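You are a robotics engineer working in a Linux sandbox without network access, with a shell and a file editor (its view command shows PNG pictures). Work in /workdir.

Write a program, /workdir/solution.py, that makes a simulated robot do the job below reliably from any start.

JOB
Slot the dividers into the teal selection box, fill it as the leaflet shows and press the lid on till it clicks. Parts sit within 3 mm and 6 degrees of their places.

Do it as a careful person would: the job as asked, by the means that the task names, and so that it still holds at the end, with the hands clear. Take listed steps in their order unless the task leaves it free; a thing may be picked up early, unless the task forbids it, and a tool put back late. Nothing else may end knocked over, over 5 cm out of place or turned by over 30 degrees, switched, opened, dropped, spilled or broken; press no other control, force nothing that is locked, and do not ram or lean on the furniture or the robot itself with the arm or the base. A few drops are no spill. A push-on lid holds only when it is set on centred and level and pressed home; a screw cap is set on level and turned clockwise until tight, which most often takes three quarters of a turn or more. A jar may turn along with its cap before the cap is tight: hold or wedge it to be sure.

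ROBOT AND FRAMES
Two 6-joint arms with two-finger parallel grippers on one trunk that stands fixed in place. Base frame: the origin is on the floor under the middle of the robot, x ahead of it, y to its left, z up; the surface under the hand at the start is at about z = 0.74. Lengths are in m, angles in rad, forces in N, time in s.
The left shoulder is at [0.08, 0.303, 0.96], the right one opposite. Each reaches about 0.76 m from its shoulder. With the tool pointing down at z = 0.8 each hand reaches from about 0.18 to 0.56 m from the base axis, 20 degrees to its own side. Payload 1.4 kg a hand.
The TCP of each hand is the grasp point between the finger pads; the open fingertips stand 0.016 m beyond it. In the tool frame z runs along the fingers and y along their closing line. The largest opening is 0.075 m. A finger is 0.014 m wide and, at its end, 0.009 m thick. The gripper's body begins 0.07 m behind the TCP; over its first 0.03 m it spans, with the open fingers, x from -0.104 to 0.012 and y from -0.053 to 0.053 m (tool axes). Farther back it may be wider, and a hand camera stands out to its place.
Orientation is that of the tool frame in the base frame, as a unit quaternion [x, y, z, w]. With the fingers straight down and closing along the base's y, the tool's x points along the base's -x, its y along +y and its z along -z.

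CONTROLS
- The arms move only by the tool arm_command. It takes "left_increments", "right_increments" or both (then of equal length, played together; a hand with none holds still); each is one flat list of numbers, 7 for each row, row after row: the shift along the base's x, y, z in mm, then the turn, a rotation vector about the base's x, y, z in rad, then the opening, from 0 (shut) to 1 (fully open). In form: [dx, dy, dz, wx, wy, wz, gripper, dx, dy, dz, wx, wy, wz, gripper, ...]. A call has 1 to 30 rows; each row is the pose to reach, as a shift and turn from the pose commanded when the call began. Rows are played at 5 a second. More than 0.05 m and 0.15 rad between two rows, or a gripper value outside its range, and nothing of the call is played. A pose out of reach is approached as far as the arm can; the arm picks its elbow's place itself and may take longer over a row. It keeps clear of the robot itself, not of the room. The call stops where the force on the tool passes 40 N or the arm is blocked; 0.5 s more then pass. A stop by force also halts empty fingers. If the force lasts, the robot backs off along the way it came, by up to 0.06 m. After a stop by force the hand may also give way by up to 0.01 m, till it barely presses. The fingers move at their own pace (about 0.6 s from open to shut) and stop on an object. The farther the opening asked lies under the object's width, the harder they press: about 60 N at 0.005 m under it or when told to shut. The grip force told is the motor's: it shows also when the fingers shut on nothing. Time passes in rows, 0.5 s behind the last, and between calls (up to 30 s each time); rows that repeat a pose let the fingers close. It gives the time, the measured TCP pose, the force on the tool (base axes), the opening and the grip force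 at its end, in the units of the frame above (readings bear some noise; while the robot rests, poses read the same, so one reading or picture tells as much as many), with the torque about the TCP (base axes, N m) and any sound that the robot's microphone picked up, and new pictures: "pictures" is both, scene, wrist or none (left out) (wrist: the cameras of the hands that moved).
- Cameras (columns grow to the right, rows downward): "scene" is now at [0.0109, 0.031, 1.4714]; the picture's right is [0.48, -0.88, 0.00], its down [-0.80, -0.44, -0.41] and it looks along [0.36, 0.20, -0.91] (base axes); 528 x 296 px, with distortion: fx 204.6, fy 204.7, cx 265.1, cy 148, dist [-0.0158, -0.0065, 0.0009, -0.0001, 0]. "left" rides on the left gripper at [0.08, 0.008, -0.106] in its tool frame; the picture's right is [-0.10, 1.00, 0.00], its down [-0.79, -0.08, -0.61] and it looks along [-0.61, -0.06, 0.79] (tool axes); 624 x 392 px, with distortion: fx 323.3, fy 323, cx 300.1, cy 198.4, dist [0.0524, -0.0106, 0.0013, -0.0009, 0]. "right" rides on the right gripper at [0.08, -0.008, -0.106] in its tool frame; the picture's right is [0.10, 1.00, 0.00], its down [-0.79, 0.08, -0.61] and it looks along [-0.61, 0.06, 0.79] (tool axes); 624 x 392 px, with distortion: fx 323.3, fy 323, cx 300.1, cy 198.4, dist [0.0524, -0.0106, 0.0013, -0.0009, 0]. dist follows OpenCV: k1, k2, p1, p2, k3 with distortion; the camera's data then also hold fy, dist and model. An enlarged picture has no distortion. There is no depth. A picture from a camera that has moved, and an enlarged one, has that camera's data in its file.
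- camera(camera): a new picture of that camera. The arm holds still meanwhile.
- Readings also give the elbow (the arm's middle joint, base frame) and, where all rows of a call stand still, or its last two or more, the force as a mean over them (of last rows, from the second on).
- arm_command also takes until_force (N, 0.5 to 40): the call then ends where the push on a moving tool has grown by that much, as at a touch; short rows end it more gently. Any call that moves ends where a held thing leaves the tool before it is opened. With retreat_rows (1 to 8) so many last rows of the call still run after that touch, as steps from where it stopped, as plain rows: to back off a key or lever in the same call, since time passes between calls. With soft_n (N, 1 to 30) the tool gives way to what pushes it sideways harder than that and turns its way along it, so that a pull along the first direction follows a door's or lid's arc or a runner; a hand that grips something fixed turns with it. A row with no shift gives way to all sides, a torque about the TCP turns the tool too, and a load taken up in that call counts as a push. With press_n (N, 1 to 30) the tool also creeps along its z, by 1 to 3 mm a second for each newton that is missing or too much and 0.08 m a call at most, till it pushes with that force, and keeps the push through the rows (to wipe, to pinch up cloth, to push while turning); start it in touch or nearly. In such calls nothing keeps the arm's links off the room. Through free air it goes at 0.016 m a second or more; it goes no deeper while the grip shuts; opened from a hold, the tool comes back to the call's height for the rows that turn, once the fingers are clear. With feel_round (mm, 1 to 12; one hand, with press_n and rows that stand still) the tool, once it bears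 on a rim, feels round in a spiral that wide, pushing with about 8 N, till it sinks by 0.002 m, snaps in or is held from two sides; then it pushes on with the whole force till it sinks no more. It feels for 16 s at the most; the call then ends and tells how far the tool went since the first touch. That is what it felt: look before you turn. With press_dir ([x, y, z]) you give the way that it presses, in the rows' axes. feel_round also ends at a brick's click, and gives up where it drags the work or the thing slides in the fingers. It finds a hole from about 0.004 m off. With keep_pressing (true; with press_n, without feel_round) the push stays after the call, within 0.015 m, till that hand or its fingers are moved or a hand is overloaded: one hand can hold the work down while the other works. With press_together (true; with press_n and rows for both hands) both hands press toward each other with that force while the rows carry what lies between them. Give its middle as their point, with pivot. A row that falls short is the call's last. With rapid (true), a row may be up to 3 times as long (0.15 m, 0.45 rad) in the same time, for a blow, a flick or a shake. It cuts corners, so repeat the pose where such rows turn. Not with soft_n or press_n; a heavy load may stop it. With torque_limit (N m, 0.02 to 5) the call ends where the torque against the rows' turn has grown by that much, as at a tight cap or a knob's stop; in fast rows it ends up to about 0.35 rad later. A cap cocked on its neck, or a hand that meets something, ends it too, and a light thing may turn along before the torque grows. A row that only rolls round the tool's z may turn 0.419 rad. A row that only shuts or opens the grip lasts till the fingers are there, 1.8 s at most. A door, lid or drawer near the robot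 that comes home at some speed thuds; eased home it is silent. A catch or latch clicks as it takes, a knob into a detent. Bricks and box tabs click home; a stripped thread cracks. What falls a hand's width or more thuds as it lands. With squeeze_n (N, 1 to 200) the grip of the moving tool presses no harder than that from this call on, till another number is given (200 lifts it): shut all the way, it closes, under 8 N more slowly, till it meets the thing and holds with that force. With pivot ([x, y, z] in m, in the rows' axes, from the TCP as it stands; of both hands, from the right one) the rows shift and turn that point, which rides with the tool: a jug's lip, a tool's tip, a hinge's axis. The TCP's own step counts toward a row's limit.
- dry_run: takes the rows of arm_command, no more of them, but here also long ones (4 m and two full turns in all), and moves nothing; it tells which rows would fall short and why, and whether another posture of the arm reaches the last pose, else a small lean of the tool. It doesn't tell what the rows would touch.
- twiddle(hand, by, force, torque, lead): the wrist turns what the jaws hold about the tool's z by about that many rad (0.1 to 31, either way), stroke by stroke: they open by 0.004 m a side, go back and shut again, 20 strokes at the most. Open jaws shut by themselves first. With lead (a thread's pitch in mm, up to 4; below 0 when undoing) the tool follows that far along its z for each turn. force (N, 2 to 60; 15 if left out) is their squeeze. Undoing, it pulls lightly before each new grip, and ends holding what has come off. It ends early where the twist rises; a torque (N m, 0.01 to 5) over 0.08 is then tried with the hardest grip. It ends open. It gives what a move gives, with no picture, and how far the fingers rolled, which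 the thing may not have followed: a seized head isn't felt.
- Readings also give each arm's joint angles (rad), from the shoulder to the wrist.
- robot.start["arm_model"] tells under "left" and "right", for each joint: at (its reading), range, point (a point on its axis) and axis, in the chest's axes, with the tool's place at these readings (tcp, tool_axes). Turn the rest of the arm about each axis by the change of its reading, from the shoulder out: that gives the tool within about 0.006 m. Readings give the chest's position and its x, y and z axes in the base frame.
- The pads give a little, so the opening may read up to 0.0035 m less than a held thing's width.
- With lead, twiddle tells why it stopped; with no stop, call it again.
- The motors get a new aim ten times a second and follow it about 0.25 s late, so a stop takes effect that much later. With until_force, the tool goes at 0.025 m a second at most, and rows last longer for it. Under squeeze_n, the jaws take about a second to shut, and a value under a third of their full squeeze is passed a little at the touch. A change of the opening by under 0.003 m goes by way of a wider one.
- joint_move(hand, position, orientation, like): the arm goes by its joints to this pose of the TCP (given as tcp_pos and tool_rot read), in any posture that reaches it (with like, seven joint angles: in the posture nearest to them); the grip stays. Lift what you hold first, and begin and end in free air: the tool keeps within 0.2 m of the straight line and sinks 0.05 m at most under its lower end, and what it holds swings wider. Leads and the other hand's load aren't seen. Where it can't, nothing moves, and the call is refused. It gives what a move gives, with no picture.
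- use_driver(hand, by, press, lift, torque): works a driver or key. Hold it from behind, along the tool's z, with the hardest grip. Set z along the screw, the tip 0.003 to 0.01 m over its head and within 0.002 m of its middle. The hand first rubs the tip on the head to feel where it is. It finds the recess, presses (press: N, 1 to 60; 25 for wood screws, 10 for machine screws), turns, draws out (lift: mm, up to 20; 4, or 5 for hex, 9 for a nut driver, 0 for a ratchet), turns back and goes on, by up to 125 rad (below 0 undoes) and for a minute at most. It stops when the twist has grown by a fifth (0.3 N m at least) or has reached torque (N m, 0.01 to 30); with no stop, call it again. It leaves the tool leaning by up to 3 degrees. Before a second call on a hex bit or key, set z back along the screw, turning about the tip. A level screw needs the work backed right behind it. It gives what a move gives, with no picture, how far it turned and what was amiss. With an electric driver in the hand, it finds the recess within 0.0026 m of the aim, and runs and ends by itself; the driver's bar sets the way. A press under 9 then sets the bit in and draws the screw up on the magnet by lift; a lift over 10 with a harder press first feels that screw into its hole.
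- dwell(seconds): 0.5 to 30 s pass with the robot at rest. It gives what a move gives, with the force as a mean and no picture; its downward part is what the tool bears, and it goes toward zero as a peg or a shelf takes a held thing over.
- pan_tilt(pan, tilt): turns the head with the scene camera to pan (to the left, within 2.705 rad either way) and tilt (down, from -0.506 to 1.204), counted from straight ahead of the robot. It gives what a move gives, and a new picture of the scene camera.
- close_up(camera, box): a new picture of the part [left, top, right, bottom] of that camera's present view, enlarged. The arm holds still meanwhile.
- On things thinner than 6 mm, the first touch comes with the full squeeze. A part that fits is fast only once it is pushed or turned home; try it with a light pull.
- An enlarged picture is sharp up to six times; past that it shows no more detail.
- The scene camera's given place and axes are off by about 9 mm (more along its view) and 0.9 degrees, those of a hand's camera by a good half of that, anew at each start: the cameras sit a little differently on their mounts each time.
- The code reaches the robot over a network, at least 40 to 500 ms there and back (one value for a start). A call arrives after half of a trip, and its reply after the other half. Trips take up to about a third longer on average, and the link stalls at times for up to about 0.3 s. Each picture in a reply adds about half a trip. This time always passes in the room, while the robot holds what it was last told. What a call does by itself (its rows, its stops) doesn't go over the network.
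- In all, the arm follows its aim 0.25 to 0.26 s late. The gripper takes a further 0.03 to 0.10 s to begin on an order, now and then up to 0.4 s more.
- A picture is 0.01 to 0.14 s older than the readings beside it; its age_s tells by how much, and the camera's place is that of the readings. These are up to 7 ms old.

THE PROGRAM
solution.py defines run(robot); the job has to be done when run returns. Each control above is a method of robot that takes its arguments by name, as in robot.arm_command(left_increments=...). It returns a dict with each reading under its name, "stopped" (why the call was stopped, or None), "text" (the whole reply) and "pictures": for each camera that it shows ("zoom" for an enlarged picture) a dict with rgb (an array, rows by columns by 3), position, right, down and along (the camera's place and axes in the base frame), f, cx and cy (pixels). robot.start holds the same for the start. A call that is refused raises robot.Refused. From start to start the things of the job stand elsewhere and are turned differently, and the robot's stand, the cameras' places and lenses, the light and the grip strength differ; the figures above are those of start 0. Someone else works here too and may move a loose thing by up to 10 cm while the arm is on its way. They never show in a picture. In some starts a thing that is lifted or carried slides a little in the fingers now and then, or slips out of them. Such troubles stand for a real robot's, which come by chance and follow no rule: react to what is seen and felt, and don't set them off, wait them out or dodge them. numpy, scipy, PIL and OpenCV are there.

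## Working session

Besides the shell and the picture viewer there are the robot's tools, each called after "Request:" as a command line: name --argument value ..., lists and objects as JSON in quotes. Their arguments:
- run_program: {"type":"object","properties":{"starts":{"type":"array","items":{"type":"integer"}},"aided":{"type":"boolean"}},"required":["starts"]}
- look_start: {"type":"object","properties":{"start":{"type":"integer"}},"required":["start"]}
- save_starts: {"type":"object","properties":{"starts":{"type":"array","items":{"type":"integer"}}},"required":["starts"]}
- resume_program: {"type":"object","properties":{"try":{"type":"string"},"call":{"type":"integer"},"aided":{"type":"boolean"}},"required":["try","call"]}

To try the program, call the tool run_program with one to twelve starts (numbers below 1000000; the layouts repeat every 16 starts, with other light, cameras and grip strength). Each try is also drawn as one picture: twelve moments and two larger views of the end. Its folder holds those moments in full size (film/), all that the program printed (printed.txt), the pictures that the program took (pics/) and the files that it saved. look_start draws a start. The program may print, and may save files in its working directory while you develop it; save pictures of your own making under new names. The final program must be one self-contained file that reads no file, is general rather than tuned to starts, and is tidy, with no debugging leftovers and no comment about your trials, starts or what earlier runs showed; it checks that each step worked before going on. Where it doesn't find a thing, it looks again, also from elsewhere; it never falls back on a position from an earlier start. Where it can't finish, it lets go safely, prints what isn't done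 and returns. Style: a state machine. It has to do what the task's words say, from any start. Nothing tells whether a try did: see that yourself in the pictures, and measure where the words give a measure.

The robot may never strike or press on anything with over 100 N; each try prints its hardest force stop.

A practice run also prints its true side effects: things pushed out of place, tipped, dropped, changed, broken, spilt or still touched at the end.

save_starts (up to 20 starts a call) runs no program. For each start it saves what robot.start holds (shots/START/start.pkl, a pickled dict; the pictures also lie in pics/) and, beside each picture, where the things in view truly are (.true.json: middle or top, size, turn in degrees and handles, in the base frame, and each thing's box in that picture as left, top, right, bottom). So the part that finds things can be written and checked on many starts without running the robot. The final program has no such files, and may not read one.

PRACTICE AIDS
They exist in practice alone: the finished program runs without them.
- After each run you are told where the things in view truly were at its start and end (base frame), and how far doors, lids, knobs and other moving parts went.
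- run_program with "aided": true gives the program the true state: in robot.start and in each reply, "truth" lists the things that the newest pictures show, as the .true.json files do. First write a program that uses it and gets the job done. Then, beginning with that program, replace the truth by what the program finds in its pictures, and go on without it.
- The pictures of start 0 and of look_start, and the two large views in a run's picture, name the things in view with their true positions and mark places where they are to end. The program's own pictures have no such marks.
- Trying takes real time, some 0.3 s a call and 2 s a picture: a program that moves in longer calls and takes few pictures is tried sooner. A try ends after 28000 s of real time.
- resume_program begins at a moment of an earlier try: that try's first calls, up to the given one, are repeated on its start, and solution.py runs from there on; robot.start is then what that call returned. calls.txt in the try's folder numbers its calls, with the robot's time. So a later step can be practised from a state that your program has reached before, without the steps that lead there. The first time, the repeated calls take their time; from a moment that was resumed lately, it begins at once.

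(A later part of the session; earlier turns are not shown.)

```bash
cd /workdir && wc -l s/*.py && cat s/e_job.py
```

```text
    80 s/a_geo.py
   180 s/b_view.py
   319 s/c2_find.py
    79 s/c_parts.py
   304 s/d_arm.py
   759 s/e_job.py
    29 s/x1.py
    17 s/x10.py
    21 s/x11.py
    26 s/x12.py
    36 s/x2.py
    18 s/x3.py
    27 s/x4.py
     9 s/x5.py
    35 s/x6.py
     8 s/x7.py
    28 s/x8.py
    23 s/x9.py
    48 s/x_common.py
    71 s/y_dbg.py
  2117 total
# ---------------------------------------------------------------- planning a move

HOVER = 25 * MM


class Move:
    """How one arm is to take a part to a place. `hold` is the part's pose in the tool's frame;
    `pick` and `place` are the part's poses, turned so that the fingers close along their y."""

    def __init__(self, arm, part, pick, place, pitch):
        self.arm, self.part, self.kind = arm, part, part.kind
        self.pick, self.place, self.pitch = pick, place, pitch
        self.hold = inverse(part.kind.hand_on(pitch))
        self.warp, self.match = np.eye(4), 1.0
        self.goal, self.draw = None, 0.0

    def hand_at(self, pose):
        return pose @ inverse(self.hold)

    @property
    def held(self):
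        return self.arm.pose @ self.hold

    @property
    def looks(self):
        return self.kind.model(racked=True) if self.kind in DIVIDERS else self.kind.model()

    def held_looks(self, **options):
        return self.kind.model(width=self.arm.width + MM, **options) if self.kind in BROWNIES else self.kind.model()

    @property
    def gripped(self):
        low, high = (1, 5) if self.kind in DIVIDERS else (24, 44) if self.kind in BROWNIES else (20, 31)
        return low * MM < self.arm.width < high * MM


def crowding(kind, pick, others):
    """How far the open fingers come within 6 mm of other brownies."""
    tips = apply(pick, [[x, y, 0] for x in (-0.02, -0.007, 0.007) for y in np.array([-1, 1]) * (kind.wide / 2 + 4 * MM)])
    gaps = [np.abs(apply(inverse(other.pose), tips)[:, :2]).max(1).min() - BROWNIE / 2 for other in others if other.kind in BROWNIES]
    return max(0.0, 6 * MM - min(gaps, default=1.0))


def sits_well(pose, place, within):
    twist = to_twist(inverse(place) @ pose)
    return np.linalg.norm(twist[:2]) < within and abs(twist[5]) < 0.07


def short_of(kind, hold, place, box):
    """How far above its place a part is let go, so that the fingertips stay out of narrow gaps."""
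    if kind not in BROWNIES:
        return 0.0
    by_wall = np.abs(apply(inverse(box) @ place, [Y * BROWNIE / 2, -Y * BROWNIE / 2])[:, :2]).max() > 65 * MM
    tips = apply(inverse(box) @ place @ inverse(hold), [[x * MM, 0, FINGER_TIP] for x in (4, -8)])[:, 2].min()
    return max(MM, (3 * MM if by_wall else DIVIDER_TOP + 4 * MM) - tips)


def plan_move(arms, parts, loose, place, box):
    """The easiest way to bring one of some parts to a place, or None. The first arm is preferred."""
    kind, best = parts[0].kind, (np.inf, None)
    for pitch in np.arange(0, 0.75, 0.1):
        hand = kind.hand_on(pitch)
        for rank, arm in enumerate(arms):
            def strain(pose):
                low = arm.strain(pose @ hand)
                return low if low == np.inf else max(low, arm.strain(raised(pose @ hand, 0.055)))

            basis = pitch + 2 * max(0.0, pitch - 0.35) + 0.25 * rank
            if basis + 30 * min(short_of(kind, inverse(hand), place @ T, box) for T in kind.turns) >= best[0]:
                continue
            places = [(short_of(kind, inverse(hand), place @ T, box), place @ T) for T in kind.turns]
            places = [(30 * short + strain(raised(T, short)), short, T) for short, T in places]
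            least = basis + min(cost for cost, _, _ in places)
            for part in parts:
                others = [other for other in loose if other is not part]
                for pick in (part.pose @ T for T in kind.turns):
                    cost = 100 * crowding(kind, pick, others) + 0.1 * part.distance(box)
                    if least + cost < best[0]:
                        cost += basis + strain(pick)
                        for place_cost, short, T in places:
                            total = cost + place_cost + 0.03 * abs(wrap(yaw_of(T) - yaw_of(pick)))
                            if total < best[0]:
                                best = (total, Move(arm, part, pick, T, pitch))
    return best[1]


def plan_draw(arms, loose, box, most):
    """A move that draws the rack away from the robot, if a divider stands too near it to be taken."""
    racked = sorted((part for part in loose if part.kind in DIVIDERS), key=lambda part: part.pose[0, 3])
    if not racked:
        return None
    arm = min(arms, key=lambda arm: abs(arm.chain.points[0, 1] - racked[0].pose[1, 3]))
    grips = [racked[0].pose @ T @ racked[0].kind.hand_on(0) for T in racked[0].kind.turns]
    need = next((s for s in np.arange(0, 60, 2) * MM if any(arm.reaches(frame(X * s) @ T) for T in grips)), 0.0)
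    for part in racked[1:] if need > 0 and most > MM else []:
        move = plan_move([arm], [part], loose, frame(X * min(need + 6 * MM, most)) @ part.pose, box)
        if move is not None:
            move.draw = move.place[0, 3] - move.pick[0, 3]
            return move
    return None


# ---------------------------------------------------------------- the job

WORK_AREA = np.array([0.13, -0.56]), np.array([0.68, 0.58])
BOX_PLAY = spread([0.4 * MM] * 2, 0.1 * MM, [0.001] * 2, 0.003)
ON_TABLE = spread([3 * MM] * 2, 1.0 * MM, [0.01] * 2, 0.05)
KNOB_IN_FINGERS = spread(MM, 0.3 * MM, 0.5 * MM, 0.003, 0.01, 0.001)
DIVIDER_IN_FINGERS = spread(0.2 * MM, 0.3 * MM, 0.3 * MM, 0.01, 0.003, 0.01)
FAR_REACHES = (20, 12, 6, 4, 2.5, 2)
IN_FINGERS = spread(3 * MM, 0.5 * MM, 3 * MM, 0.015, 0.08, 0.03)
MOST_TRIES = 6
MOST_DRAW = 48 * MM


class Job:
    """The state machine. Each state is a method that returns the next state, or None at the end."""

    def __init__(self, robot):
        self.robot = robot
        self.arms = [Arm(robot, side) for side in ("left", "right")]
        self.busy = None
        self.anchor = self.box = self.scene = self.scene_fix = None
        self.loose, self.placed, self.audited = [], {}, set()
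        self.fresh_start = self.find_box
        self.move = None
        self.holding = False
        self.drawn = 0.0
        self.tries = Counter()

    def run(self, state):
        while state is not None:
            dbg("--", state.__name__, lvl=2)  #DBG
            try:
                state = state()
            except (Halted, self.robot.Refused) as e:
                dbg("HALTED in", state.__name__, e)  #DBG
                state = self.recover

    # -- helpers

    @property
    def goal(self):
        return next((place for place in LEAFLET if place not in self.placed), None)

    def again(self, what, most):
        """Count a try at something for the present place; whether there may be another."""
        self.tries[what] += 1
        return self.tries[what] <= most

    def park(self):
        """Take the arm that is at work away from the table."""
        arm = self.busy
        if arm is None:
            return
        if arm.pose[2, 3] < 0.86:
            arm.line(raised(arm.pose, 0.87 - arm.pose[2, 3]), 0.015, 0, hold=0)
        arm.go(hand_down([0.3, 0.45 if arm.side == "left" else -0.45, 1.1], 0, 0.5), 0.04)
        self.busy = None

    def engage(self, arm):
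        """Let one arm have the table to itself."""
        if self.busy is not arm:
            self.park()
        self.busy = arm

    def release(self, opening=None):
        move, arm = self.move, self.move.arm
        arm.grip(opening or move.kind.parted, 4)
        self.holding = False
        arm.line(raised(arm.pose, 0.045), 0.008, 0, hold=0)
        arm.aim = None

    def zoom(self, point, times):
        half = self.scene.size / times / 2
        middle = np.clip(self.scene.pixels(point), half, self.scene.size - half)
        box = np.round(np.r_[middle - half, middle + half]).astype(int).tolist()
        view = View(self.robot.close_up(camera="scene", box=box)["pictures"]["zoom"])
        view.pose = self.scene_fix @ view.pose
        return view

    def hide_contents(self, view, but=None):
        for place in self.placed:
            if place is not but and place.kind is not LID:
                view.hide(apply(inverse(view.pose) @ self.box @ place.pose, place.kind.corners), 2)

    def sight_box(self, arm, view, held=None, least=0.5):
        """Fit the box in a hand's view, which tells where that hand is. Returns whether it was seen."""
        bare = view.hidden.copy()
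        self.hide_contents(view)
        if held is not None:
            view.hide(apply(inverse(arm.mount) @ held.hold, held.kind.corners), 4)
        box = arm.measure(view, self.anchor, box_edges, BOX_PLAY, least)
        if box is None:
            guesses = box_guesses(view, inverse(view.pose) @ self.anchor, 0.06)
            box = arm.measure(view, self.anchor, box_edges, BOX_PLAY, least, guesses, FAR_REACHES)
        view.hidden = bare
        dbg("box", arm.side, arm.last_fit.shift * 1000, "share %.2f n %d s %.1f" % (arm.last_fit.share, arm.last_fit.count, arm.last_fit.surprise), lvl=2 if box is not None else 1)  #DBG
        if box is not None:
            self.box = box
        return box is not None

    def head_on_box(self):
        """An enlarged view of the box from the head, placed by the box's edges."""
        view = self.zoom(self.box[:3, 3] + Z * 0.005, 4.5)
        for arm in self.arms:
            arm.hide_in(view)
        bare = view.hidden.copy()
        self.hide_contents(view)
        fit = best_fit(view, box_edges, inverse(view.pose) @ self.box, spread([0.7 * MM] * 3, [0.003] * 3), reaches=(4, 2.5, 2))
        if fit.share > 0.4:
            view.pose = self.box @ inverse(fit.T)
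        dbg("head box", fit.shift * 1000, "share %.2f" % fit.share, lvl=2)  #DBG
        view.hidden = bare
        return view

    def take_stock(self, views, low, high, kinds):
        """Replace what is known of the loose parts in the part of the table that some views show."""
        plan = Plan(views, TRAYED_TOP, np.maximum(low, WORK_AREA[0]), np.minimum(high, WORK_AREA[1]))
        finders = {find_brownies: BROWNIES, find_dividers: DIVIDERS, find_lid: [LID]}
        wanted = [place.kind for place in LEAFLET if place not in self.placed and place.kind in kinds]
        for finder, its_kinds in finders.items():
            if any(kind in wanted for kind in its_kinds):
                found = [part for part in finder(plan, self.loose) if part.distance(self.box) > BOX_HALF * 1.2]
                dbg("found", [(p.kind.name[:7], np.round(p.pose[:3, 3] * 1000).astype(int).tolist()) for p in found], lvl=2)  #DBG
                self.loose = found + [part for part in self.loose if part.kind not in its_kinds or not (
                    plan.covers(part) or any(part.distance(new.pose) < 15 * MM for new in found))]

    # -- states: getting to know the table

    def find_box(self):
        for arm in self.arms:
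            self.engage(arm)
        self.park()
        for pan, tilt in ((0, 1.1), (0.3, 1.0), (-0.3, 1.0)):
            self.scene = View(self.robot.pan_tilt(pan=pan, tilt=tilt)["pictures"]["scene"])
            self.scene_fix = np.eye(4)
            rough = spot_box(Plan([self.scene], BOX_TOP, *WORK_AREA))
            if rough is None:
                continue
            view = self.zoom(rough[:3, 3], 4)
            expected = inverse(view.pose) @ rough
            doubt = spread([20 * MM] * 3, [0.015] * 2, 0.05)
            fit = best_fit(view, box_edges, expected, doubt, box_guesses(view, expected, 0.06), (8, 4, 2.5, 2))
            dbg("scene box", fit.shift * 1000, "share %.2f" % fit.share)  #DBG
            if fit.share > 0.7:
                seen = view.pose @ fit.T
                self.anchor = self.box = level([*seen[:2, 3], BOX_TOP], yaw_of(seen))
                self.scene_fix = self.box @ inverse(seen)
                self.scene.pose = self.scene_fix @ self.scene.pose
                self.fresh_start = self.calibrate
                return self.calibrate
        return self.give_up

    def calibrate(self):
        """Let each hand see the box from several sides, to learn the errors of its arm and its camera."""
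        for arm in self.arms:
            self.engage(arm)
            inward = 1 if arm.side == "right" else -1
            views = []
            for yaw, pitch, back, aside, up in ((20, 0, 0, 0, 100), (-25, 12, 30, -30, 70), (0, 0, -20, 30, 55),
                                                (50, 20, 40, 0, 90), (90, 0, 0, 30, 55), (100, 15, 30, -30, 100)):
                for lean in range(0, 45, 5):
                    T = hand_down(self.box[:3, 3] + Z * up * MM, inward * np.radians(yaw), np.radians(pitch + lean))
                    T[:2, 3] += (unit(T[:2, 0]) * (back + 2 * lean) + T[:2, 1] * aside * inward) * MM
                    if arm.reaches(T):
                        arm.go(T, opening=FULL_OPENING)
                        views.append(arm.look())
                        break
            if not (arm.find_mount(views) and self.learn_errors(arm, views) >= 3):
                return self.calibrate if self.again("calibrate", 1) else self.give_up
        self.fresh_start = self.survey
        return self.survey

    def learn_errors(self, arm, views):
        """Fit the box in a hand's views, in two rounds. Returns in how many of them it was seen."""
        seen = []
        for view in views * 2:
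            if view not in seen:
                arm.hide_hand(view, FULL_OPENING)
                expected = inverse(arm.model(*view.reading)[0] @ arm.mount) @ self.anchor
                guesses = [expected, *box_guesses(view, expected, 0.06 if seen else 0.15)]
                if arm.measure(view, self.anchor, box_edges, BOX_PLAY / 10, 0.72, guesses, FAR_REACHES) is not None:
                    seen.append(view)
                dbg("cal", arm.side, arm.last_fit.shift * 1000, "share %.2f s %.1f" % (arm.last_fit.share, arm.last_fit.surprise), lvl=2 if view in seen else 1)  #DBG
        return len(seen)

    def survey(self):
        """Find the loose parts with the head's camera."""
        self.park()
        shift = np.array([30, 70, 0]) * MM * (0, 1, -1)[self.tries["survey"] % 3]
        views = [self.zoom(shift + [x, y, TABLE], 4) for x in (0.28, 0.5) for y in (-0.35, -0.11, 0.13, 0.39)]
        self.loose = []
        self.take_stock(views, *WORK_AREA, (*DIVIDERS, *BROWNIES, LID))
        dbg("survey", [p.kind.name[:7] for p in self.loose])  #DBG
        return self.choose

    def sweep(self):
        """Look over the table with the hands' cameras for a part that the head doesn't see."""
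        for y, yaw in ((0.38, 0.2), (0.14, 0.0), (0.2, -0.9), (-0.2, 0.9), (-0.14, 0.0), (-0.38, -0.2)):
            arm, T = self.arms[y < 0], hand_down([0.27, y, 0.93], yaw)
            if arm.reaches(T):
                self.engage(arm)
                arm.go(T, opening=FULL_OPENING)
                self.take_stock([arm.look()], *WORK_AREA, [self.goal.kind])
< truncated lines 328-465 >
...f of %.2f w %.1f f %.1f" % (fit.share, move.match, move.arm.width * 1000, self.robot.last.get(move.arm.side + "_finger_force", -1)), lvl=2)  #DBG
        return fit.share > (0.4 if options else max(0.45, 0.75 * move.match))

    def sight_held(self, view):
        """Measure how the part lies in the fingers. Returns whether it is there."""
        move, arm, kind = self.move, self.move.arm, self.move.kind
        if not move.gripped:
            return False
        if kind in BROWNIES:
            if self.held_still(view):
                return True
            fit = self.seek_held(view, 12 * MM, 0.6)
            move.match = fit.share
        else:
            doubt = KNOB_IN_FINGERS if kind is LID else DIVIDER_IN_FINGERS
            fit = best_fit(view, move.held_looks(), inverse(arm.mount) @ move.hold, doubt)
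            dbg("held", fit.shift * 1000, "share %.2f n %d w %.1f" % (fit.share, fit.count, arm.width * 1000), lvl=2 if fit.share > 0.4 and fit.surprise < 2 else 1)  #DBG
        if fit.share > 0.4:
            move.hold = arm.mount @ fit.T @ inverse(move.warp)
        return fit.share > 0.4 or kind in DIVIDERS

    def sight_side_on(self):
        """Measure from the head how a divider lies along the fingers."""
        move = self.move
        view = self.head_on_box()
        doubt = spread(10 * MM, 0.4 * MM, 2 * MM, 0.01, 0.1, 0.004)
        expected = inverse(view.pose) @ move.held
        guess = search(view, expected, move.kind.model(), (0, steps_to(30 * MM, 1.5 * MM)), (2, steps_to(9 * MM, 1.5 * MM)), (4, steps_to(0.5, 0.02)))
        fit = best_fit(view, move.kind.model(), expected, doubt, [guess], (4, 2.5, 2))
        dbg("side on", fit.shift * 1000, "share %.2f n %d" % (fit.share, fit.count))  #DBG
        seen = fit.share > 0.6 and fit.doubt[0, 0] < MM ** 2
        if seen:
            move.hold = move.hold @ from_twist(fit.shift * [1, 0, 1, 0, 1, 0])
        return seen

    @property
    def place(self):
        return self.move.kind.nearest(self.box @ self.move.goal.pose, self.move.place)

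    @property
    def over_place(self):
        """The part's pose with its foot just above the rim."""
        return raised(self.place, BOX_TOP + 8 * MM + self.move.kind.size[2] - self.place[2, 3])

    def miss(self, pose):
        """The held part's twist away from a pose, and how far that puts its ends off sideways."""
        twist = to_twist(inverse(pose) @ self.move.held)
        return twist, np.linalg.norm(twist[:2]) + abs(twist[5]) * self.move.kind.size[0] / 2

    def sight_both(self):
        move, arm = self.move, self.move.arm
        view = arm.look()
        held = self.sight_held(view)
        return self.sight_box(arm, view, *((None, 0.25) if move.kind is LID else (move,))) and held

    def show_divider(self):
        """Hold the divider across the head's line of sight, and measure how it lies along the fingers."""
        move, arm = self.move, self.move.arm
        across = self.box @ level([SLOT, 0, 16 * MM + DIVIDER[2]], np.pi / 2)
        shown = min((across @ T for T in move.kind.turns),
                    key=lambda T: arm.strain(move.hand_at(T)) + abs(wrap(yaw_of(T) - yaw_of(move.place))))
        arm.go(move.hand_at(shown), 0.02)
        self.sight_both()
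        return self.carry if self.sight_side_on() else self.recover

    def carry(self):
        """Bring the part over its place, turned as suits the way that it lies in the fingers."""
        move, arm = self.move, self.move.arm
        if move.kind not in DIVIDERS:
            view = arm.look()
            if not self.sight_held(view):
                return self.recover
            if move.kind is LID and Part(LID, move.held).distance(self.box) > 2 * BOX_HALF:
                move.hold = inverse(arm.pose) @ square_lid(view, move.held, 0.12)[0]

        def cost(place):
            short = short_of(move.kind, move.hold, place, self.box)
            strain = max(arm.strain(move.hand_at(raised(place, height))) for height in (short, 0.05))
            return strain + 30 * short + 0.1 * abs(wrap(yaw_of(place) - yaw_of(move.place)))

        best = min((self.place @ T for T in move.kind.turns), key=cost)
        if cost(best) < np.inf:
            move.place = best
        else:
            dbg("NO REACH")  #DBG
            if move.kind not in DIVIDERS:
                return self.put_back
            # The box's floor will turn a divider level that hangs askew in the fingers.
            move.hold = frame(move.hold[:3, 3], inverse(move.kind.hand_on(move.pitch))[:3, :3])
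        arm.go(move.hand_at(raised(self.over_place, 0.012)), 0.02)
        return self.align

    def align(self):
        move, arm = self.move, self.move.arm
        arm.line(move.hand_at(self.over_place))
        for attempt in range(6):
            if not self.sight_both():
                return self.recover
            twist, off = self.miss(self.over_place)
            dbg("  align", twist * 1000, lvl=2)  #DBG
            tilt = np.abs(twist[3:5]).max()
            if off > 8 * MM or tilt > 0.1:
                return self.recover
            if off < ((2.0 if move.kind in BROWNIES else 1.0) + 0.2 * attempt) * MM and tilt < 0.025:
                break
            if off > 3 * MM or tilt > 0.015:
                arm.line(move.hand_at(self.over_place))
            arm.trim(move.hand_at(self.over_place))
        return self.lower_brownie if move.kind in BROWNIES else self.dip_divider if move.kind in DIVIDERS else self.press_lid

    def lower_brownie(self):
        move, arm = self.move, self.move.arm
        short = short_of(move.kind, move.hold, self.place, self.box)
        arm.line(move.hand_at(raised(self.place, short + MM)))
        for attempt in range(5):
            view = arm.look()
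            self.sight_box(arm, view, move)
            target = raised(self.place, short)
            twist, off = self.miss(target)
            still = self.held_still(view, boxed=True)
            dbg("lowered", twist * 1000, arm.force)  #DBG
            if off > 5 * MM or not (still or self.tries["recover"] > 1):
                return self.recover
            level_enough = twist[2] < 3 * MM and np.abs(twist[3:5]).max() < 0.03
            if level_enough and off < (0.8 + 0.1 * attempt) * MM:
                break
            if not level_enough:
                arm.line(move.hand_at(raised(target, MM)))
            arm.trim(move.hand_at(target))
        return self.let_go

    def dip_divider(self):
        """Lower the divider's foot inside the rim. Where an end lands on the rim, rise and shift away from it."""
        move, arm = self.move, self.move.arm
        dipped = raised(self.over_place, -18 * MM)
        arm.line(move.hand_at(dipped), 0.002, 0, hold=2)
        twist, _ = self.miss(dipped)
        dbg("dipped", twist * 1000, arm.force, "torque %.2f" % (arm.torque @ dipped[:3, 1]))  #DBG
        if twist[2] < 4 * MM:
            return self.lower_divider
        if not self.again("dip", 5 * (1 + self.tries["recover"])):
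            return self.recover
        move.hold = move.hold @ frame(-X * 2.5 * MM * np.sign(arm.torque @ dipped[:3, 1] - 0.07))
        arm.line(move.hand_at(raised(self.over_place, 6 * MM)))
        return self.align

    def lower_divider(self):
        move, arm = self.move, self.move.arm
        arm.line(move.hand_at(raised(self.place, -3 * MM)), 0.003, 0, hold=2)
        self.sight_box(arm, arm.look(), move)
        twist, _ = self.miss(self.place)
        dbg("lowered", twist * 1000, arm.force)  #DBG
        return self.let_go if twist[2] < (12 if self.tries["recover"] else 4) * MM else self.recover

    def press_lid(self):
        move, arm = self.move, self.move.arm
        arm.line(move.hand_at(raised(self.place, 8 * MM)), 0.003, 0.3)
        self.sight_both()
        dbg("lid near", self.miss(self.place)[0] * 1000)  #DBG
        arm.trim(move.hand_at(self.place))
        arm.line(move.hand_at(raised(self.place, 2 * MM)), 0.003, 0)
        reply = arm.grip(0, 10, press_n=30, press_dir=[0, 0, -1])
        arm.aim = None
        dbg("pressed", self.miss(self.place)[0] * 1000, "snap" in reply["text"])  #DBG
        if self.miss(self.place)[0][2] < (3 if "snap" in reply["text"] else -2) * MM:
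            return self.let_go
        arm.line(move.hand_at(raised(self.over_place, 12 * MM)), 0.004, 0)
        return self.align if self.again("press", 1) else self.put_back

    def let_go(self):
        self.release()
        return self.inspect

    # -- states: checking and mending

    def sight_placed(self, view, move):
        """The pose of a part that should sit at its place in the box, or None."""
        kind, place = move.kind, move.kind.nearest(self.box @ move.goal.pose, move.place)
        model = kind.model(boxed=True) if kind in BROWNIES else kind.model()
        expected = inverse(view.pose) @ place
        guesses = [expected]
        if kind in BROWNIES:
            near = steps_to(6 * MM, MM)
            guesses.append(search(view, expected, model, (0, near), (1, near), (5, steps_to(0.28, 0.07))))
        doubt = spread([4 * MM] * 2, 0.3 * MM, [0.003] * 2, 0.1 if kind in BROWNIES else 0.01)
        fit = best_fit(view, model, expected, doubt, guesses, (5, 3, 2, 2))
        dbg("placed", kind.name[:7], move.goal.pose[:2, 3] * 1000, "world", (place[:3, :3] @ fit.shift[:3] * 1000)[:2], "%.1f deg" % np.degrees(fit.shift[5]), "share %.2f" % fit.share)  #DBG
        return view.pose @ fit.T if fit.share > (0.5 if kind in BROWNIES else 0.35) else None

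    def inspect(self):
        """See that the part sits in its place, from the hand or else from the head."""
        move, arm, kind = self.move, self.move.arm, self.move.kind
        arm.grip(FULL_OPENING, 3)
        view = arm.look()
        self.placed[move.goal] = move
        self.sight_box(arm, view, least=0.25 if kind is LID else 0.5)
        seen = self.sight_placed(view, move)
        if seen is None:
            self.park()
            view = self.head_on_box()
            seen = self.sight_placed(view, move)
        if seen is None and self.shows_teal(view, move.goal) != (kind is LID):
            dbg("NOT THERE")  #DBG
            del self.placed[move.goal]
            return self.survey
        if kind in BROWNIES and seen is not None and not sits_well(seen, self.place, 2 * MM) and self.again("nudge", 4):
            move.pick = seen
            return self.nudge
        self.tries.clear()
        return self.choose

    def shows_teal(self, view, place):
        """Whether a view is mostly teal where the top of a part belongs."""
        reach = 8 * MM if place.kind is LID else 0.4 * place.kind.size[0]
        tints = view.tints_at(apply(self.box @ place.pose, np.linspace(-reach, reach, 21)[:, None] * X))
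        return len(tints) > 0 and np.median(tints[:, 0]) < -0.12

    def nudge(self):
        """Slide a brownie to the middle of its cell with the fingertips on its top."""
        move, arm, kind = self.move, self.move.arm, self.move.kind
        move.hold = inverse(kind.hand_on(move.pitch, 2 * MM))
        if self.busy is not arm:
            return self.revisit
        arm.grip(14 * MM, 3)
        for height in (24 * MM, 10 * MM):
            arm.line(move.hand_at(raised(move.pick, height)), 0.004)
        arm.trim(move.hand_at(move.pick), 1.5 * MM)
        arm.line(move.hand_at(move.pick), 0.002, 0)
        dbg("nudge", self.miss(move.pick)[0] * 1000, arm.force)  #DBG
        touch = inverse(move.pick) @ arm.pose
        arm.trim(self.place @ touch)
        dbg("nudged", to_twist(inverse(self.place @ touch) @ arm.pose) * 1000, arm.force)  #DBG
        arm.line(raised(arm.pose, 0.05), 0.008, 0, hold=0)
        return self.inspect

    def audit(self):
        """With the hands away, see from the head that the brownies, or the lid, still sit in their places."""
        self.park()
        view = self.head_on_box()
        for place, move in self.placed.items():
            if place.kind not in DIVIDERS and place not in self.audited:
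                self.audited.add(place)
                self.move, seen = move, self.sight_placed(view, move)
                if seen is None or not sits_well(seen, self.place, 2.4 * MM):
                    return self.revisit
        return self.choose

    def revisit(self):
        """Bring the hand back over a placed part for a close look."""
        move = self.move
        dbg("REVISIT")  #DBG
        self.engage(move.arm)
        move.arm.go(raised(self.place @ move.kind.hand_on(move.pitch), 0.06), opening=FULL_OPENING)
        return self.inspect

    # -- states: setbacks and the end

    def recover(self):
        """After a stop or a doubt: rise clear, and go on with the part if it is still held."""
        move, arm = self.move, self.busy
        if arm is None or not self.again("recover", MOST_TRIES):
            return self.give_up
        dbg("RECOVER", arm.width * 1000, arm.pose[:3, 3] * 1000)  #DBG
        arm.look()  #DBG
        if self.box is not None: self.zoom(arm.pose[:3, 3], 3)  #DBG
        self.holding = self.holding and move.gripped
        if not self.holding:
            arm.grip(max(arm.opening, arm.width + 8 * MM))
        if arm.pose[2, 3] < 0.85:
            arm.line(raised(arm.pose, 0.855 - arm.pose[2, 3]), 0.006, 0)
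        if not self.holding:
            return self.fresh_start
        if move.kind in DIVIDERS:
            return self.show_divider
        return self.carry if self.tries["recover"] % 3 else self.put_back

    def set_down(self):
        """Set the held part down where it was taken from."""
        move, arm = self.move, self.move.arm
        T = move.hand_at(move.pick)
        if not arm.reaches(T):
            T = move.pick @ move.kind.hand_on(move.pitch)
        arm.line(raised(arm.pose, max(0.0, 0.85 - arm.pose[2, 3])), 0.006, 0)
        arm.go(raised(T, 0.06), 0.02)
        arm.line(T, 0.004, 0)
        self.release(move.kind.wide)

    def put_back(self):
        """Set the held part down, to take it afresh."""
        dbg("PUT BACK")  #DBG
        self.set_down()
        self.loose.append(self.move.part)
        return self.choose

    def give_up(self):
        with suppress(Halted, self.robot.Refused):
            if self.holding:
                self.set_down()
        with suppress(Halted, self.robot.Refused):
            if self.busy is not None:
                self.busy.grip(max(self.busy.opening, self.busy.width + 8 * MM))
            self.park()
        missing = Counter(place.kind.name for place in LEAFLET if place not in self.placed)
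        print("Not done:", ", ".join(f"{count} x {name}" for name, count in missing.items()) or "the last check")
        return None

    def finish(self):
        self.park()
        print("The box is filled and its lid is on.")
        return None


def run(robot):
    robot = Counted(robot)  #DBG
    job = Job(robot)
    return dbg_run(job, job.find_box)  #DBG
    job.run(job.find_box)
```

```bash
cd /workdir && cat s/d_arm.py && cat s/y_dbg.py && cat w/lg.sh
```

```text
# ---------------------------------------------------------------- the arms

JOINTS = [0, 1, 3, 4, 5, 6]
FRICTION = np.array([8.5, 26, 23, 24, 20, 15]) * 1e-3
BACKLASH = np.array([3, 1, 0, 2, 3, 1.6]) * 1e-3
WANDER = 2.5e-3
PLATE_EDGE, PLATE_TOP = 0.171, 0.856


class Halted(Exception):
    """The robot stopped a move before its end."""


def hand_parts(opening):
    """Points that outline the fingers, the gripper's body, the wrist and the camera, in the tool's frame."""
    def block(xs, ys, zs):
        return np.array([[x, y, z] for x in xs for y in ys for z in zs]) * MM

    half = opening / 2 / MM
    fingers = [np.concatenate([block((7, -8 - 0.9 * (16 - z)), (side * half, side * (half + 3 + 0.38 * (16 - z))), [z])
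                               for z in range(16, -71, -8)]) for side in (-1, 1)]
    body = min(half + 35, 53)
    return fingers + [block((12, -104), (-body, body), (-75, -105)), block((-6, -82), (-36, 36), (-105, -230)),
                      block((66, 108), (-26, 26), (-94, -138)), np.r_[block([88], (-16, 16), [-120]), block([0], (-16, 16), [-200])]]


BULK = np.clip(np.concatenate(hand_parts(60 * MM)), [-1, -58 * MM, -1], [1, 58 * MM, 1])


def clearance(T):
    """How far a hand at a pose keeps from the plate that carries the arms."""
    points = apply(T, BULK)
    return np.min(points[points[:, 2] < PLATE_TOP, 0], initial=1.0) - PLATE_EDGE


class Chain:
    """An arm's kinematics as the motors read them."""

    def __init__(self, start, side):
        model, chest = start["arm_model"][side], np.array(start["chest position"])
        self.home = np.array(model["at"])[JOINTS]
        self.points = np.array(model["point"])[JOINTS] + chest
        self.axes = unit(np.array(model["axis"], float)[JOINTS])
        self.limits = np.array(model["range"])[JOINTS]
        self.tool = frame(model["tcp"] + chest, Rotation.from_matrix(np.array(model["tool_axes"]).T).as_matrix())

    def forward(self, q):
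        """The tool's pose and its Jacobian."""
        R, p, axes, points = np.eye(3), np.zeros(3), [], []
        for axis, point, angle in zip(self.axes, self.points, q - self.home):
            axes.append(R @ axis)
            points.append(R @ point + p)
            R = R @ turn(axis * angle)
            p = points[-1] - R @ point
        T = frame(p, R) @ self.tool
        return T, np.vstack([np.cross(axes, T[:3, 3] - points).T, np.transpose(axes)])

    def seed(self, T):
        heading = np.arctan2(*(T[1::-1, 3] - self.points[0, 1::-1]))
        return np.array([heading, 1.0, 1.2, 0.9, np.pi / 2, wrap(heading - np.arctan2(-T[0, 1], T[1, 1]))])

    def solve(self, T, q=None):
        q = self.seed(T) if q is None else q.copy()
        for _ in range(25):
            F, J = self.forward(q)
            miss = np.r_[T[:3, 3] - F[:3, 3], turn_vector(T[:3, :3] @ F[:3, :3].T)]
            if np.abs(miss).max() < 1e-5:
                break
            step = np.linalg.solve(J.T @ J + 1e-5 * np.eye(6), J.T @ miss)
            q += step * min(1, 0.4 / np.abs(step).max())
        return np.r_[q[:5], wrap(q[5])]


class Arm:
    """One arm. A Kalman filter, fed by the hand's camera, tells where the tool truly is for a
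    reading. Moves lead each joint by its friction and droop, which are learnt on the way."""

    def __init__(self, robot, side):
        self.robot, self.side = robot, side
        self.chain = Chain(robot.start, side)
        self.leads = np.array([-FRICTION, FRICTION])
        self.read(robot.start)
        self.aim = None
        self.opening = FULL_OPENING
        self.sense = np.zeros(6)
        read_tool = frame(robot.start[side + "_tcp_pos"], Rotation.from_quat(robot.start[side + "_tool_rot"]).as_matrix())
        self.mount = inverse(read_tool) @ View(robot.start["pictures"][side]).pose
        # Errors: joint zeros, their passing part, backlash, droop, the arm's foot and the tool.
        self.errors = np.r_[np.zeros(12), -BACKLASH, np.zeros(18)]
        self.doubt = spread([0.03] * 6, [WANDER] * 6, [0.0015] * 6, [0.03] * 6,
                            [0.015] * 3, [0.025] * 3, [0.002] * 3, [0.01] * 3)
        self.last_look = self.q

    def read(self, reply):
        self.q = np.array(reply[self.side + "_joint angles"])[JOINTS]
        self.width = reply[self.side + "_grip_width"]
        self.torque = np.array(reply[self.side + "_ft_torque"])
        self.force = np.array(reply[self.side + "_contact_force"])  #DBG

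    # -- where the tool truly is

    def model(self, q, sense):
        """The tool's true pose at a reading, and its derivative by the errors."""
        lever = self.chain.forward(q)[1][2]
        terms = np.hstack([np.eye(6), np.eye(6), np.diag(sense), np.diag(lever)])
        T, J = self.chain.forward(q + terms @ self.errors[:24])
        foot = self.chain.points[0]
        T = frame(foot) @ from_twist(self.errors[24:30]) @ frame(-foot) @ T @ from_twist(self.errors[30:])
        by_foot = np.eye(6)
        by_foot[:3, 3:] = -skew(T[:3, 3] - foot)
        return T, np.hstack([J @ terms, by_foot, np.kron(np.eye(2), T[:3, :3])])

    @property
    def pose(self):
        return self.model(self.q, self.sense)[0]

    def joints_for(self, T, sense=np.zeros(6), q=None, rounds=3):
        q = self.chain.solve(T) if q is None else q
        for _ in range(rounds):
            q = self.chain.solve(T @ inverse(self.model(q, sense)[0]) @ self.chain.forward(q)[0], q)
        return q

    def strain(self, T):
        """A cost for a pose, which grows as the elbow stretches and is infinite out of reach."""
        q = self.joints_for(T, rounds=1)
        slack = np.min([q - self.chain.limits[:, 0], self.chain.limits[:, 1] - q])
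        miss = np.abs(to_twist(inverse(T) @ self.model(q, np.zeros(6))[0])).max()
        if miss > 0.015 or slack < 0.06 or q[2] < 0.7 or clearance(self.chain.forward(q)[0]) < 0:
            return np.inf
        return 1.2 * max(0.0, 1.15 - q[2]) + 3 * max(0.0, 0.9 - q[2])

    def reaches(self, T):
        return self.strain(T) < np.inf

    # -- seeing

    def look(self):
        view = View(self.robot.camera(camera=self.side)["pictures"][self.side])
        view.reading = (self.q, self.sense.copy())
        view.pose = self.pose @ self.mount
        self.hide_hand(view, self.width)
        return view

    def hide_hand(self, view, width):
        view.hidden[:] = 0
        eye = inverse(self.mount)
        edges = finger_edges(width)
        for finger in (edges[:3], edges[3:]):
            points = np.concatenate([edge.points for edge in finger])
            inner = np.c_[np.full(2, FINGER_FRONT * MM), np.full(2, points[-1, 1]), [FINGER_TIP, -0.05]]
            base = [FINGER_FRONT * MM, points[-1, 1] + np.sign(points[-1, 1]) * 34 * MM, -0.07]
            for part in (points[points[:, 2] > -0.008], np.r_[points[points[:, 2] < 0.0], [base]]):
                view.hide(apply(eye, np.r_[part, inner]), 4)
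        view.hidden[int(0.8 * view.size[1]):] = 1

    def hide_in(self, view):
        """Mark this hand in another camera's view."""
        for points in hand_parts(self.width):
            view.hide(apply(inverse(view.pose) @ self.pose, points), 2)

    def find_mount(self, views):
        """Place the camera on the hand by the open fingers' outline in the mean of some pictures."""
        mean = View({**views[0].picture, "rgb": np.mean([view.rgb for view in views], 0)})
        mean.hidden[int(0.79 * mean.size[1]):] = 1
        edges = finger_edges(FULL_OPENING)
        points = np.concatenate([e.points for e in edges])
        side = np.concatenate([e.outward[:, 1] for e in edges])
        slope = cv2.Sobel(cv2.GaussianBlur(mean.rgb.mean(2), (0, 0), 2), cv2.CV_32F, 1, 0)
        shifts = np.stack(np.meshgrid(*[np.arange(-10, 10.1, 1.0) * MM] * 3), -1).reshape(-1, 3)
        eye = inverse(self.mount)
        uv = mean.project(apply(eye, points + shifts[:, None]))
        votes = np.clip(map_coordinates(slope, [uv[..., 1], uv[..., 0]], order=0, mode="nearest") * side, -20, 60)
        guess = eye @ frame(shifts[np.argmax(votes.sum(1))])
        doubt = spread([5 * MM] * 3, [0.008] * 3)
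        fit = best_fit(mean, lambda _: edges, eye, doubt, [guess], (6, 4, 2.5, 2))
        dbg("mount", self.side, fit.shift * 1000, "share %.2f" % fit.share)  #DBG
        if fit.share > 0.5:
            self.mount = inverse(fit.T)
        return fit.share > 0.5

    def measure(self, view, pose, model, free, least, guesses=(None,), reaches=(8, 4, 2.5, 2)):
        """Fit a thing that is expected at `pose`, give or take the covariance `free`.
        A good fit also corrects the arm's errors. Returns the thing's pose, or None."""
        q, sense = view.reading
        fade = np.ones(36)
        fade[6:12] = np.exp(-np.linalg.norm(q - self.last_look) / 0.3)
        self.errors, self.last_look = self.errors * fade, q
        self.doubt = self.doubt * np.outer(fade, fade) + np.diag(1 - fade ** 2) * WANDER ** 2
        tool, H = self.model(q, sense)
        carry = np.eye(6)
        carry[:3, 3:] = -skew(pose[:3, 3] - tool[:3, 3])
        H = np.kron(np.eye(2), pose[:3, :3].T) @ carry @ H
        doubt = H @ self.doubt @ H.T + free + spread([0.15 * MM] * 3, [0.0015] * 3)
        fit = best_fit(view, model, inverse(tool @ self.mount) @ pose, doubt, guesses, reaches)
        self.last_fit = fit  #DBG
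        if fit.share < least or fit.surprise > 8:
            return None
        gain = self.doubt @ H.T @ np.linalg.inv(doubt)
        self.errors = self.errors - gain @ fit.shift
        self.doubt = self.doubt - gain @ (doubt - fit.doubt) @ gain.T
        view.pose = self.model(q, sense)[0] @ self.mount
        return pose @ from_twist(free @ np.linalg.solve(doubt, fit.shift))

    # -- moving

    def resync(self):
        """Command the pose that is read, so that the commanded pose is known again."""
        self.aim = self.chain.forward(self.q)[0]
        with suppress(self.robot.Refused):
            self.read(self.robot.joint_move(hand=self.side, position=self.aim[:3, 3].tolist(),
                                            orientation=Rotation.from_matrix(self.aim[:3, :3]).as_quat().tolist(),
                                            like=np.insert(self.q, 2, 0).tolist()))

    def play(self, aims, opening=None, **options):
        """Play joint aims, one a row. Returns the last reply."""
        if opening is not None:
            self.opening = opening
        if self.aim is None:
            self.resync()
        rows, last = [], self.aim
        for q in aims:
            T = self.chain.forward(q)[0]
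            T[0, 3] -= min(clearance(T), 0.0)
            shift, spin = T[:3, 3] - last[:3, 3], turn_vector(T[:3, :3] @ last[:3, :3].T)
            parts = int(max(np.linalg.norm(shift) / 0.048, np.linalg.norm(spin) / 0.145)) + 1
            rows += [frame(last[:3, 3] + shift * k, turn(spin * k) @ last[:3, :3]) for k in np.arange(1, parts + 1) / parts]
            last = T
        for first in range(0, len(rows), 30):
            batch = rows[first:first + 30]
            numbers = [np.r_[(T[:3, 3] - self.aim[:3, 3]) / MM, turn_vector(T[:3, :3] @ self.aim[:3, :3].T),
                             np.clip(self.opening / FULL_OPENING, 0, 1)] for T in batch]
            reply = self.robot.arm_command(**{self.side + "_increments": np.ravel(numbers).tolist()},
                                           pictures="none", **options)
            self.read(reply)
            self.aim = batch[-1]
            dbg_reply(self, reply)  #DBG
            if reply["stopped"] or "approached as far" in reply["text"]:
                self.aim = None
                raise Halted(reply["stopped"] or "out of reach")
        return reply

    def lead(self, sense):
        """By how much the aims must lead the readings for the joints to slide in a sense."""
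        return self.leads.mean(0) + sense * np.ptp(self.leads, axis=0) / 2

    def follow(self, path, rate, hold=1, **options):
        """Make the joints follow a path of readings; learn at a rate from where they end."""
        path = np.array(path)
        steps = gaussian_filter1d(np.diff(np.r_[[self.q], path], axis=0), 0.8, axis=0, mode="nearest")
        senses = np.clip(steps * len(path) / 0.002, -1, 1)
        for sense in senses:
            self.sense = np.where(np.abs(sense) > 0.9, np.sign(sense), self.sense)
        aims = list(path + self.lead(senses))
        reply = self.play(aims + aims[-1:] * hold, **options)
        nominal = np.array([-FRICTION, FRICTION])
        self.leads += rate * (path[-1] - self.q) * (senses[-1] * [[-1], [1]] > 0.9)
        self.leads = nominal + np.clip(self.leads - nominal, -0.9 * FRICTION, 0.9 * FRICTION)
        dbg("follow", self.side, (self.q - path[-1]) * 1000, "leads", np.round(self.leads * 1000).astype(int).tolist(), lvl=3)  #DBG
        return reply

    def go(self, T, pace=0.03, **options):
        """Move to a true pose, to within a few millimetres. The joints turn evenly, and so does the height change."""
        goal = self.joints_for(T)
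        ends = [self.chain.forward(q)[0] for q in (self.q, goal)]
        count = int(max(np.linalg.norm(ends[1][:3, 3] - ends[0][:3, 3]), np.abs(goal - self.q).max() / 3) / pace) + 2
        path = []
        for part in np.arange(1, count + 1) / count:
            part = (part + np.sin(np.pi * part / 2) ** 2) / 2
            q = self.q + (goal - self.q) * part
            between = self.chain.forward(q)[0]
            between[2, 3] = ends[0][2, 3] + (ends[1][2, 3] - ends[0][2, 3]) * part
            path.append(self.chain.solve(between, q))
        return self.follow(path, 0.3, **options)

    def line(self, T, pace=0.003, rate=0.6, **options):
        """Move the tool slowly along a straight line to a true pose."""
        start = self.pose
        gap = to_twist(inverse(start) @ T)
        count = int(max(np.linalg.norm(gap[:3]), 0.1 * np.linalg.norm(gap[3:])) / pace) + 2
        change = self.joints_for(T, self.sense, self.q) - self.q
        sense = np.where(np.abs(change) > 0.004, np.sign(change), self.sense)
        path, q = [], self.q
        for part in np.arange(1, count + 1) / count:
            q = self.joints_for(start @ from_twist(gap * part), sense, q, rounds=2)
            path.append(q)
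        return self.follow(path, rate, **options)

    def trim(self, T, within=0.5 * MM, most=20 * MM):
        """Take up a small miss in x, y and heading with the wrist, whose joints slip in the finest steps."""
        for attempt in range(6):
            pose, J = self.model(self.q, self.sense)
            miss = np.r_[(T - pose)[:2, 3], turn_vector(T[:3, :3] @ pose[:3, :3].T)[2]]
            dbg("trim", miss * 1000, lvl=3)  #DBG
            if not within * (1 + attempt / 5) < np.linalg.norm(miss * [1, 1, 0.07]) < most:
                break
            step = np.r_[0, 0, 0, np.linalg.solve(J[np.ix_([0, 1, 5], [3, 4, 5])], miss)]
            sense = np.where(np.abs(step) > 0.0015, np.sign(step), self.sense)
            step = (step - self.errors[12:18] * (sense - self.sense)) * (np.abs(step) > 0.0015)
            self.follow([self.q + np.sign(step) * np.maximum(0.85 * np.abs(step), 0.002)], 0.7, hold=2)

    def grip(self, opening, rows=4, **options):
        """Work the fingers, or press, with the joints at ease."""
        return self.play([self.q + self.lead(0)] * rows, opening, **options)

import pickle, os, time
np.set_printoptions(precision=1, suppress=True, linewidth=200)
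DBG = dict(level=0, n=0, draw=True, call=0, log=[])
def dbg(*a, lvl=1):
    s = ' '.join(str(x) for x in a)
    with open('dbg.txt', 'a') as f: f.write('%d %s\n' % (DBG['call'], s))
    if lvl <= DBG['level']: print(DBG['call'], s)
def dbg_reply(arm, r):
    extra = [l for l in r['text'].split('\n') if not l.startswith(('left_', 'right_', 'chest', 'head', 'clock', 'left joints', 'right joints', 'truth'))]
    if extra or r['stopped']: dbg('  !', r['stopped'], extra)
def dbg_fit(view, fit, model):
    if not DBG['draw']: return
    im = np.clip(view.rgb[..., ::-1], 0, 255).astype(np.uint8).copy()
    im[view.hidden > 0] = im[view.hidden > 0] * 0.8 + np.array([0, 0, 20])
    im = cv2.resize(im, None, fx=2, fy=2, interpolation=cv2.INTER_CUBIC)
    for e in model(inverse(fit.T)[:3, 3]):
        if not len(e.points): continue
        for p in view.project(apply(fit.T, e.points)):
            cv2.circle(im, tuple(np.round(p * 2 + 0.5).astype(int).tolist()), 1, (0, 0, 255), -1)
        P, h, a, n = trace(view, fit.T, e, 2)
        m = np.abs(np.sum((view.project(apply(fit.T, P)) - h) * a, 1)) < 1
        for p in h[m]:
            cv2.circle(im, tuple(np.round(p * 2 + 0.5).astype(int).tolist()), 1, (0, 255, 0), -1)
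    DBG['n'] += 1
    cv2.putText(im, 'share %.2f n %d' % (fit.share, fit.count), (5, 760), 0, 0.8, (0, 255, 255), 2)
    cv2.imwrite('fit%03d_%03d.jpg' % (DBG['call'], DBG['n']), im, [cv2.IMWRITE_JPEG_QUALITY, 80])
def dbg_keep(tag, **k):
    DBG['log'].append((DBG['call'], tag, pickle.loads(pickle.dumps(k))))
class Counted:
    def __init__(s, r): s._r = r; s.truth = {}
    def __getattr__(s, n):
        f = getattr(s._r, n)
        if not callable(f) or isinstance(f, type): return f
        def g(**k):
            DBG['call'] += 1
            r = f(**k)
            if 'left_finger_force' in r or 'right_finger_force' in r: s.last = r
            return r
        return g
def dbg_save():
    pickle.dump(DBG['log'], open('keep.pkl', 'wb'))
def dbg_state(job):
    d = dict(job.__dict__); d.pop('robot'); d['move'] = None; d['holding'] = False; d['scene'] = (job.scene.picture, job.scene.pose)
    d['arms'] = [{k: v for k, v in a.__dict__.items() if k not in ('robot', 'chain', 'last_fit')} | {'chain': a.chain.__dict__} for a in job.arms]
    d['busy'] = job.busy and job.busy.side
    d['loose'] = [(p.kind.name, p.pose) for p in job.loose]; d['placed'] = [(LEAFLET.index(p), m.arm.side, m.place, m.pitch) for p, m in job.placed.items()]; d['audited'] = set(); d['fresh_start'] = None
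    pickle.dump(d, open('state%03d.pkl' % DBG['call'], 'wb'))
def dbg_resume(robot, path):
    d = pickle.load(open(path, 'rb')); job = Job.__new__(Job); job.__dict__.update(d); job.robot = robot; job.arms = []
    for a in d['arms']:
        arm = Arm.__new__(Arm); arm.__dict__.update(a); arm.robot = robot; arm.chain = Chain.__new__(Chain); arm.chain.__dict__.update(a['chain']); arm.aim = None
        job.arms.append(arm)
    r = robot.dwell(seconds=0.5)
    for arm in job.arms: arm.read(r)
    job.busy = next((a for a in job.arms if a.side == d['busy']), None)
    job.scene = View(d['scene'][0]); job.scene.pose = d['scene'][1]
    kinds = {p.kind.name: p.kind for p in LEAFLET}
    job.loose = [Part(kinds[n], T) for n, T in d['loose']]; job.placed = {}; job.fresh_start = job.survey
    for e in d['placed']:
        i, side, place, pitch = e if isinstance(e, tuple) else (e, 'left', job.box, 0)
        m = Move(job.arms[side == 'right'], LEAFLET[i], place, place, pitch); m.goal = LEAFLET[i]; job.placed[LEAFLET[i]] = m
    return job

def dbg_run(job, state):
    import traceback
    try:
        job.run(state)
    except Exception as e:
        dbg(traceback.format_exc()); print('CRASH', repr(e), traceback.extract_tb(e.__traceback__)[-1][1:3])
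    dbg_save()

#!/bin/bash
# lg.sh run n : last n lines of condensed log
grep -v "confirm\|notch \[\|found\| follow \| trim \|^[0-9]* -- " runs/$1/dbg.txt | tail -${2:-20} | tr -s ' ' | cut -c1-${3:-130}
```

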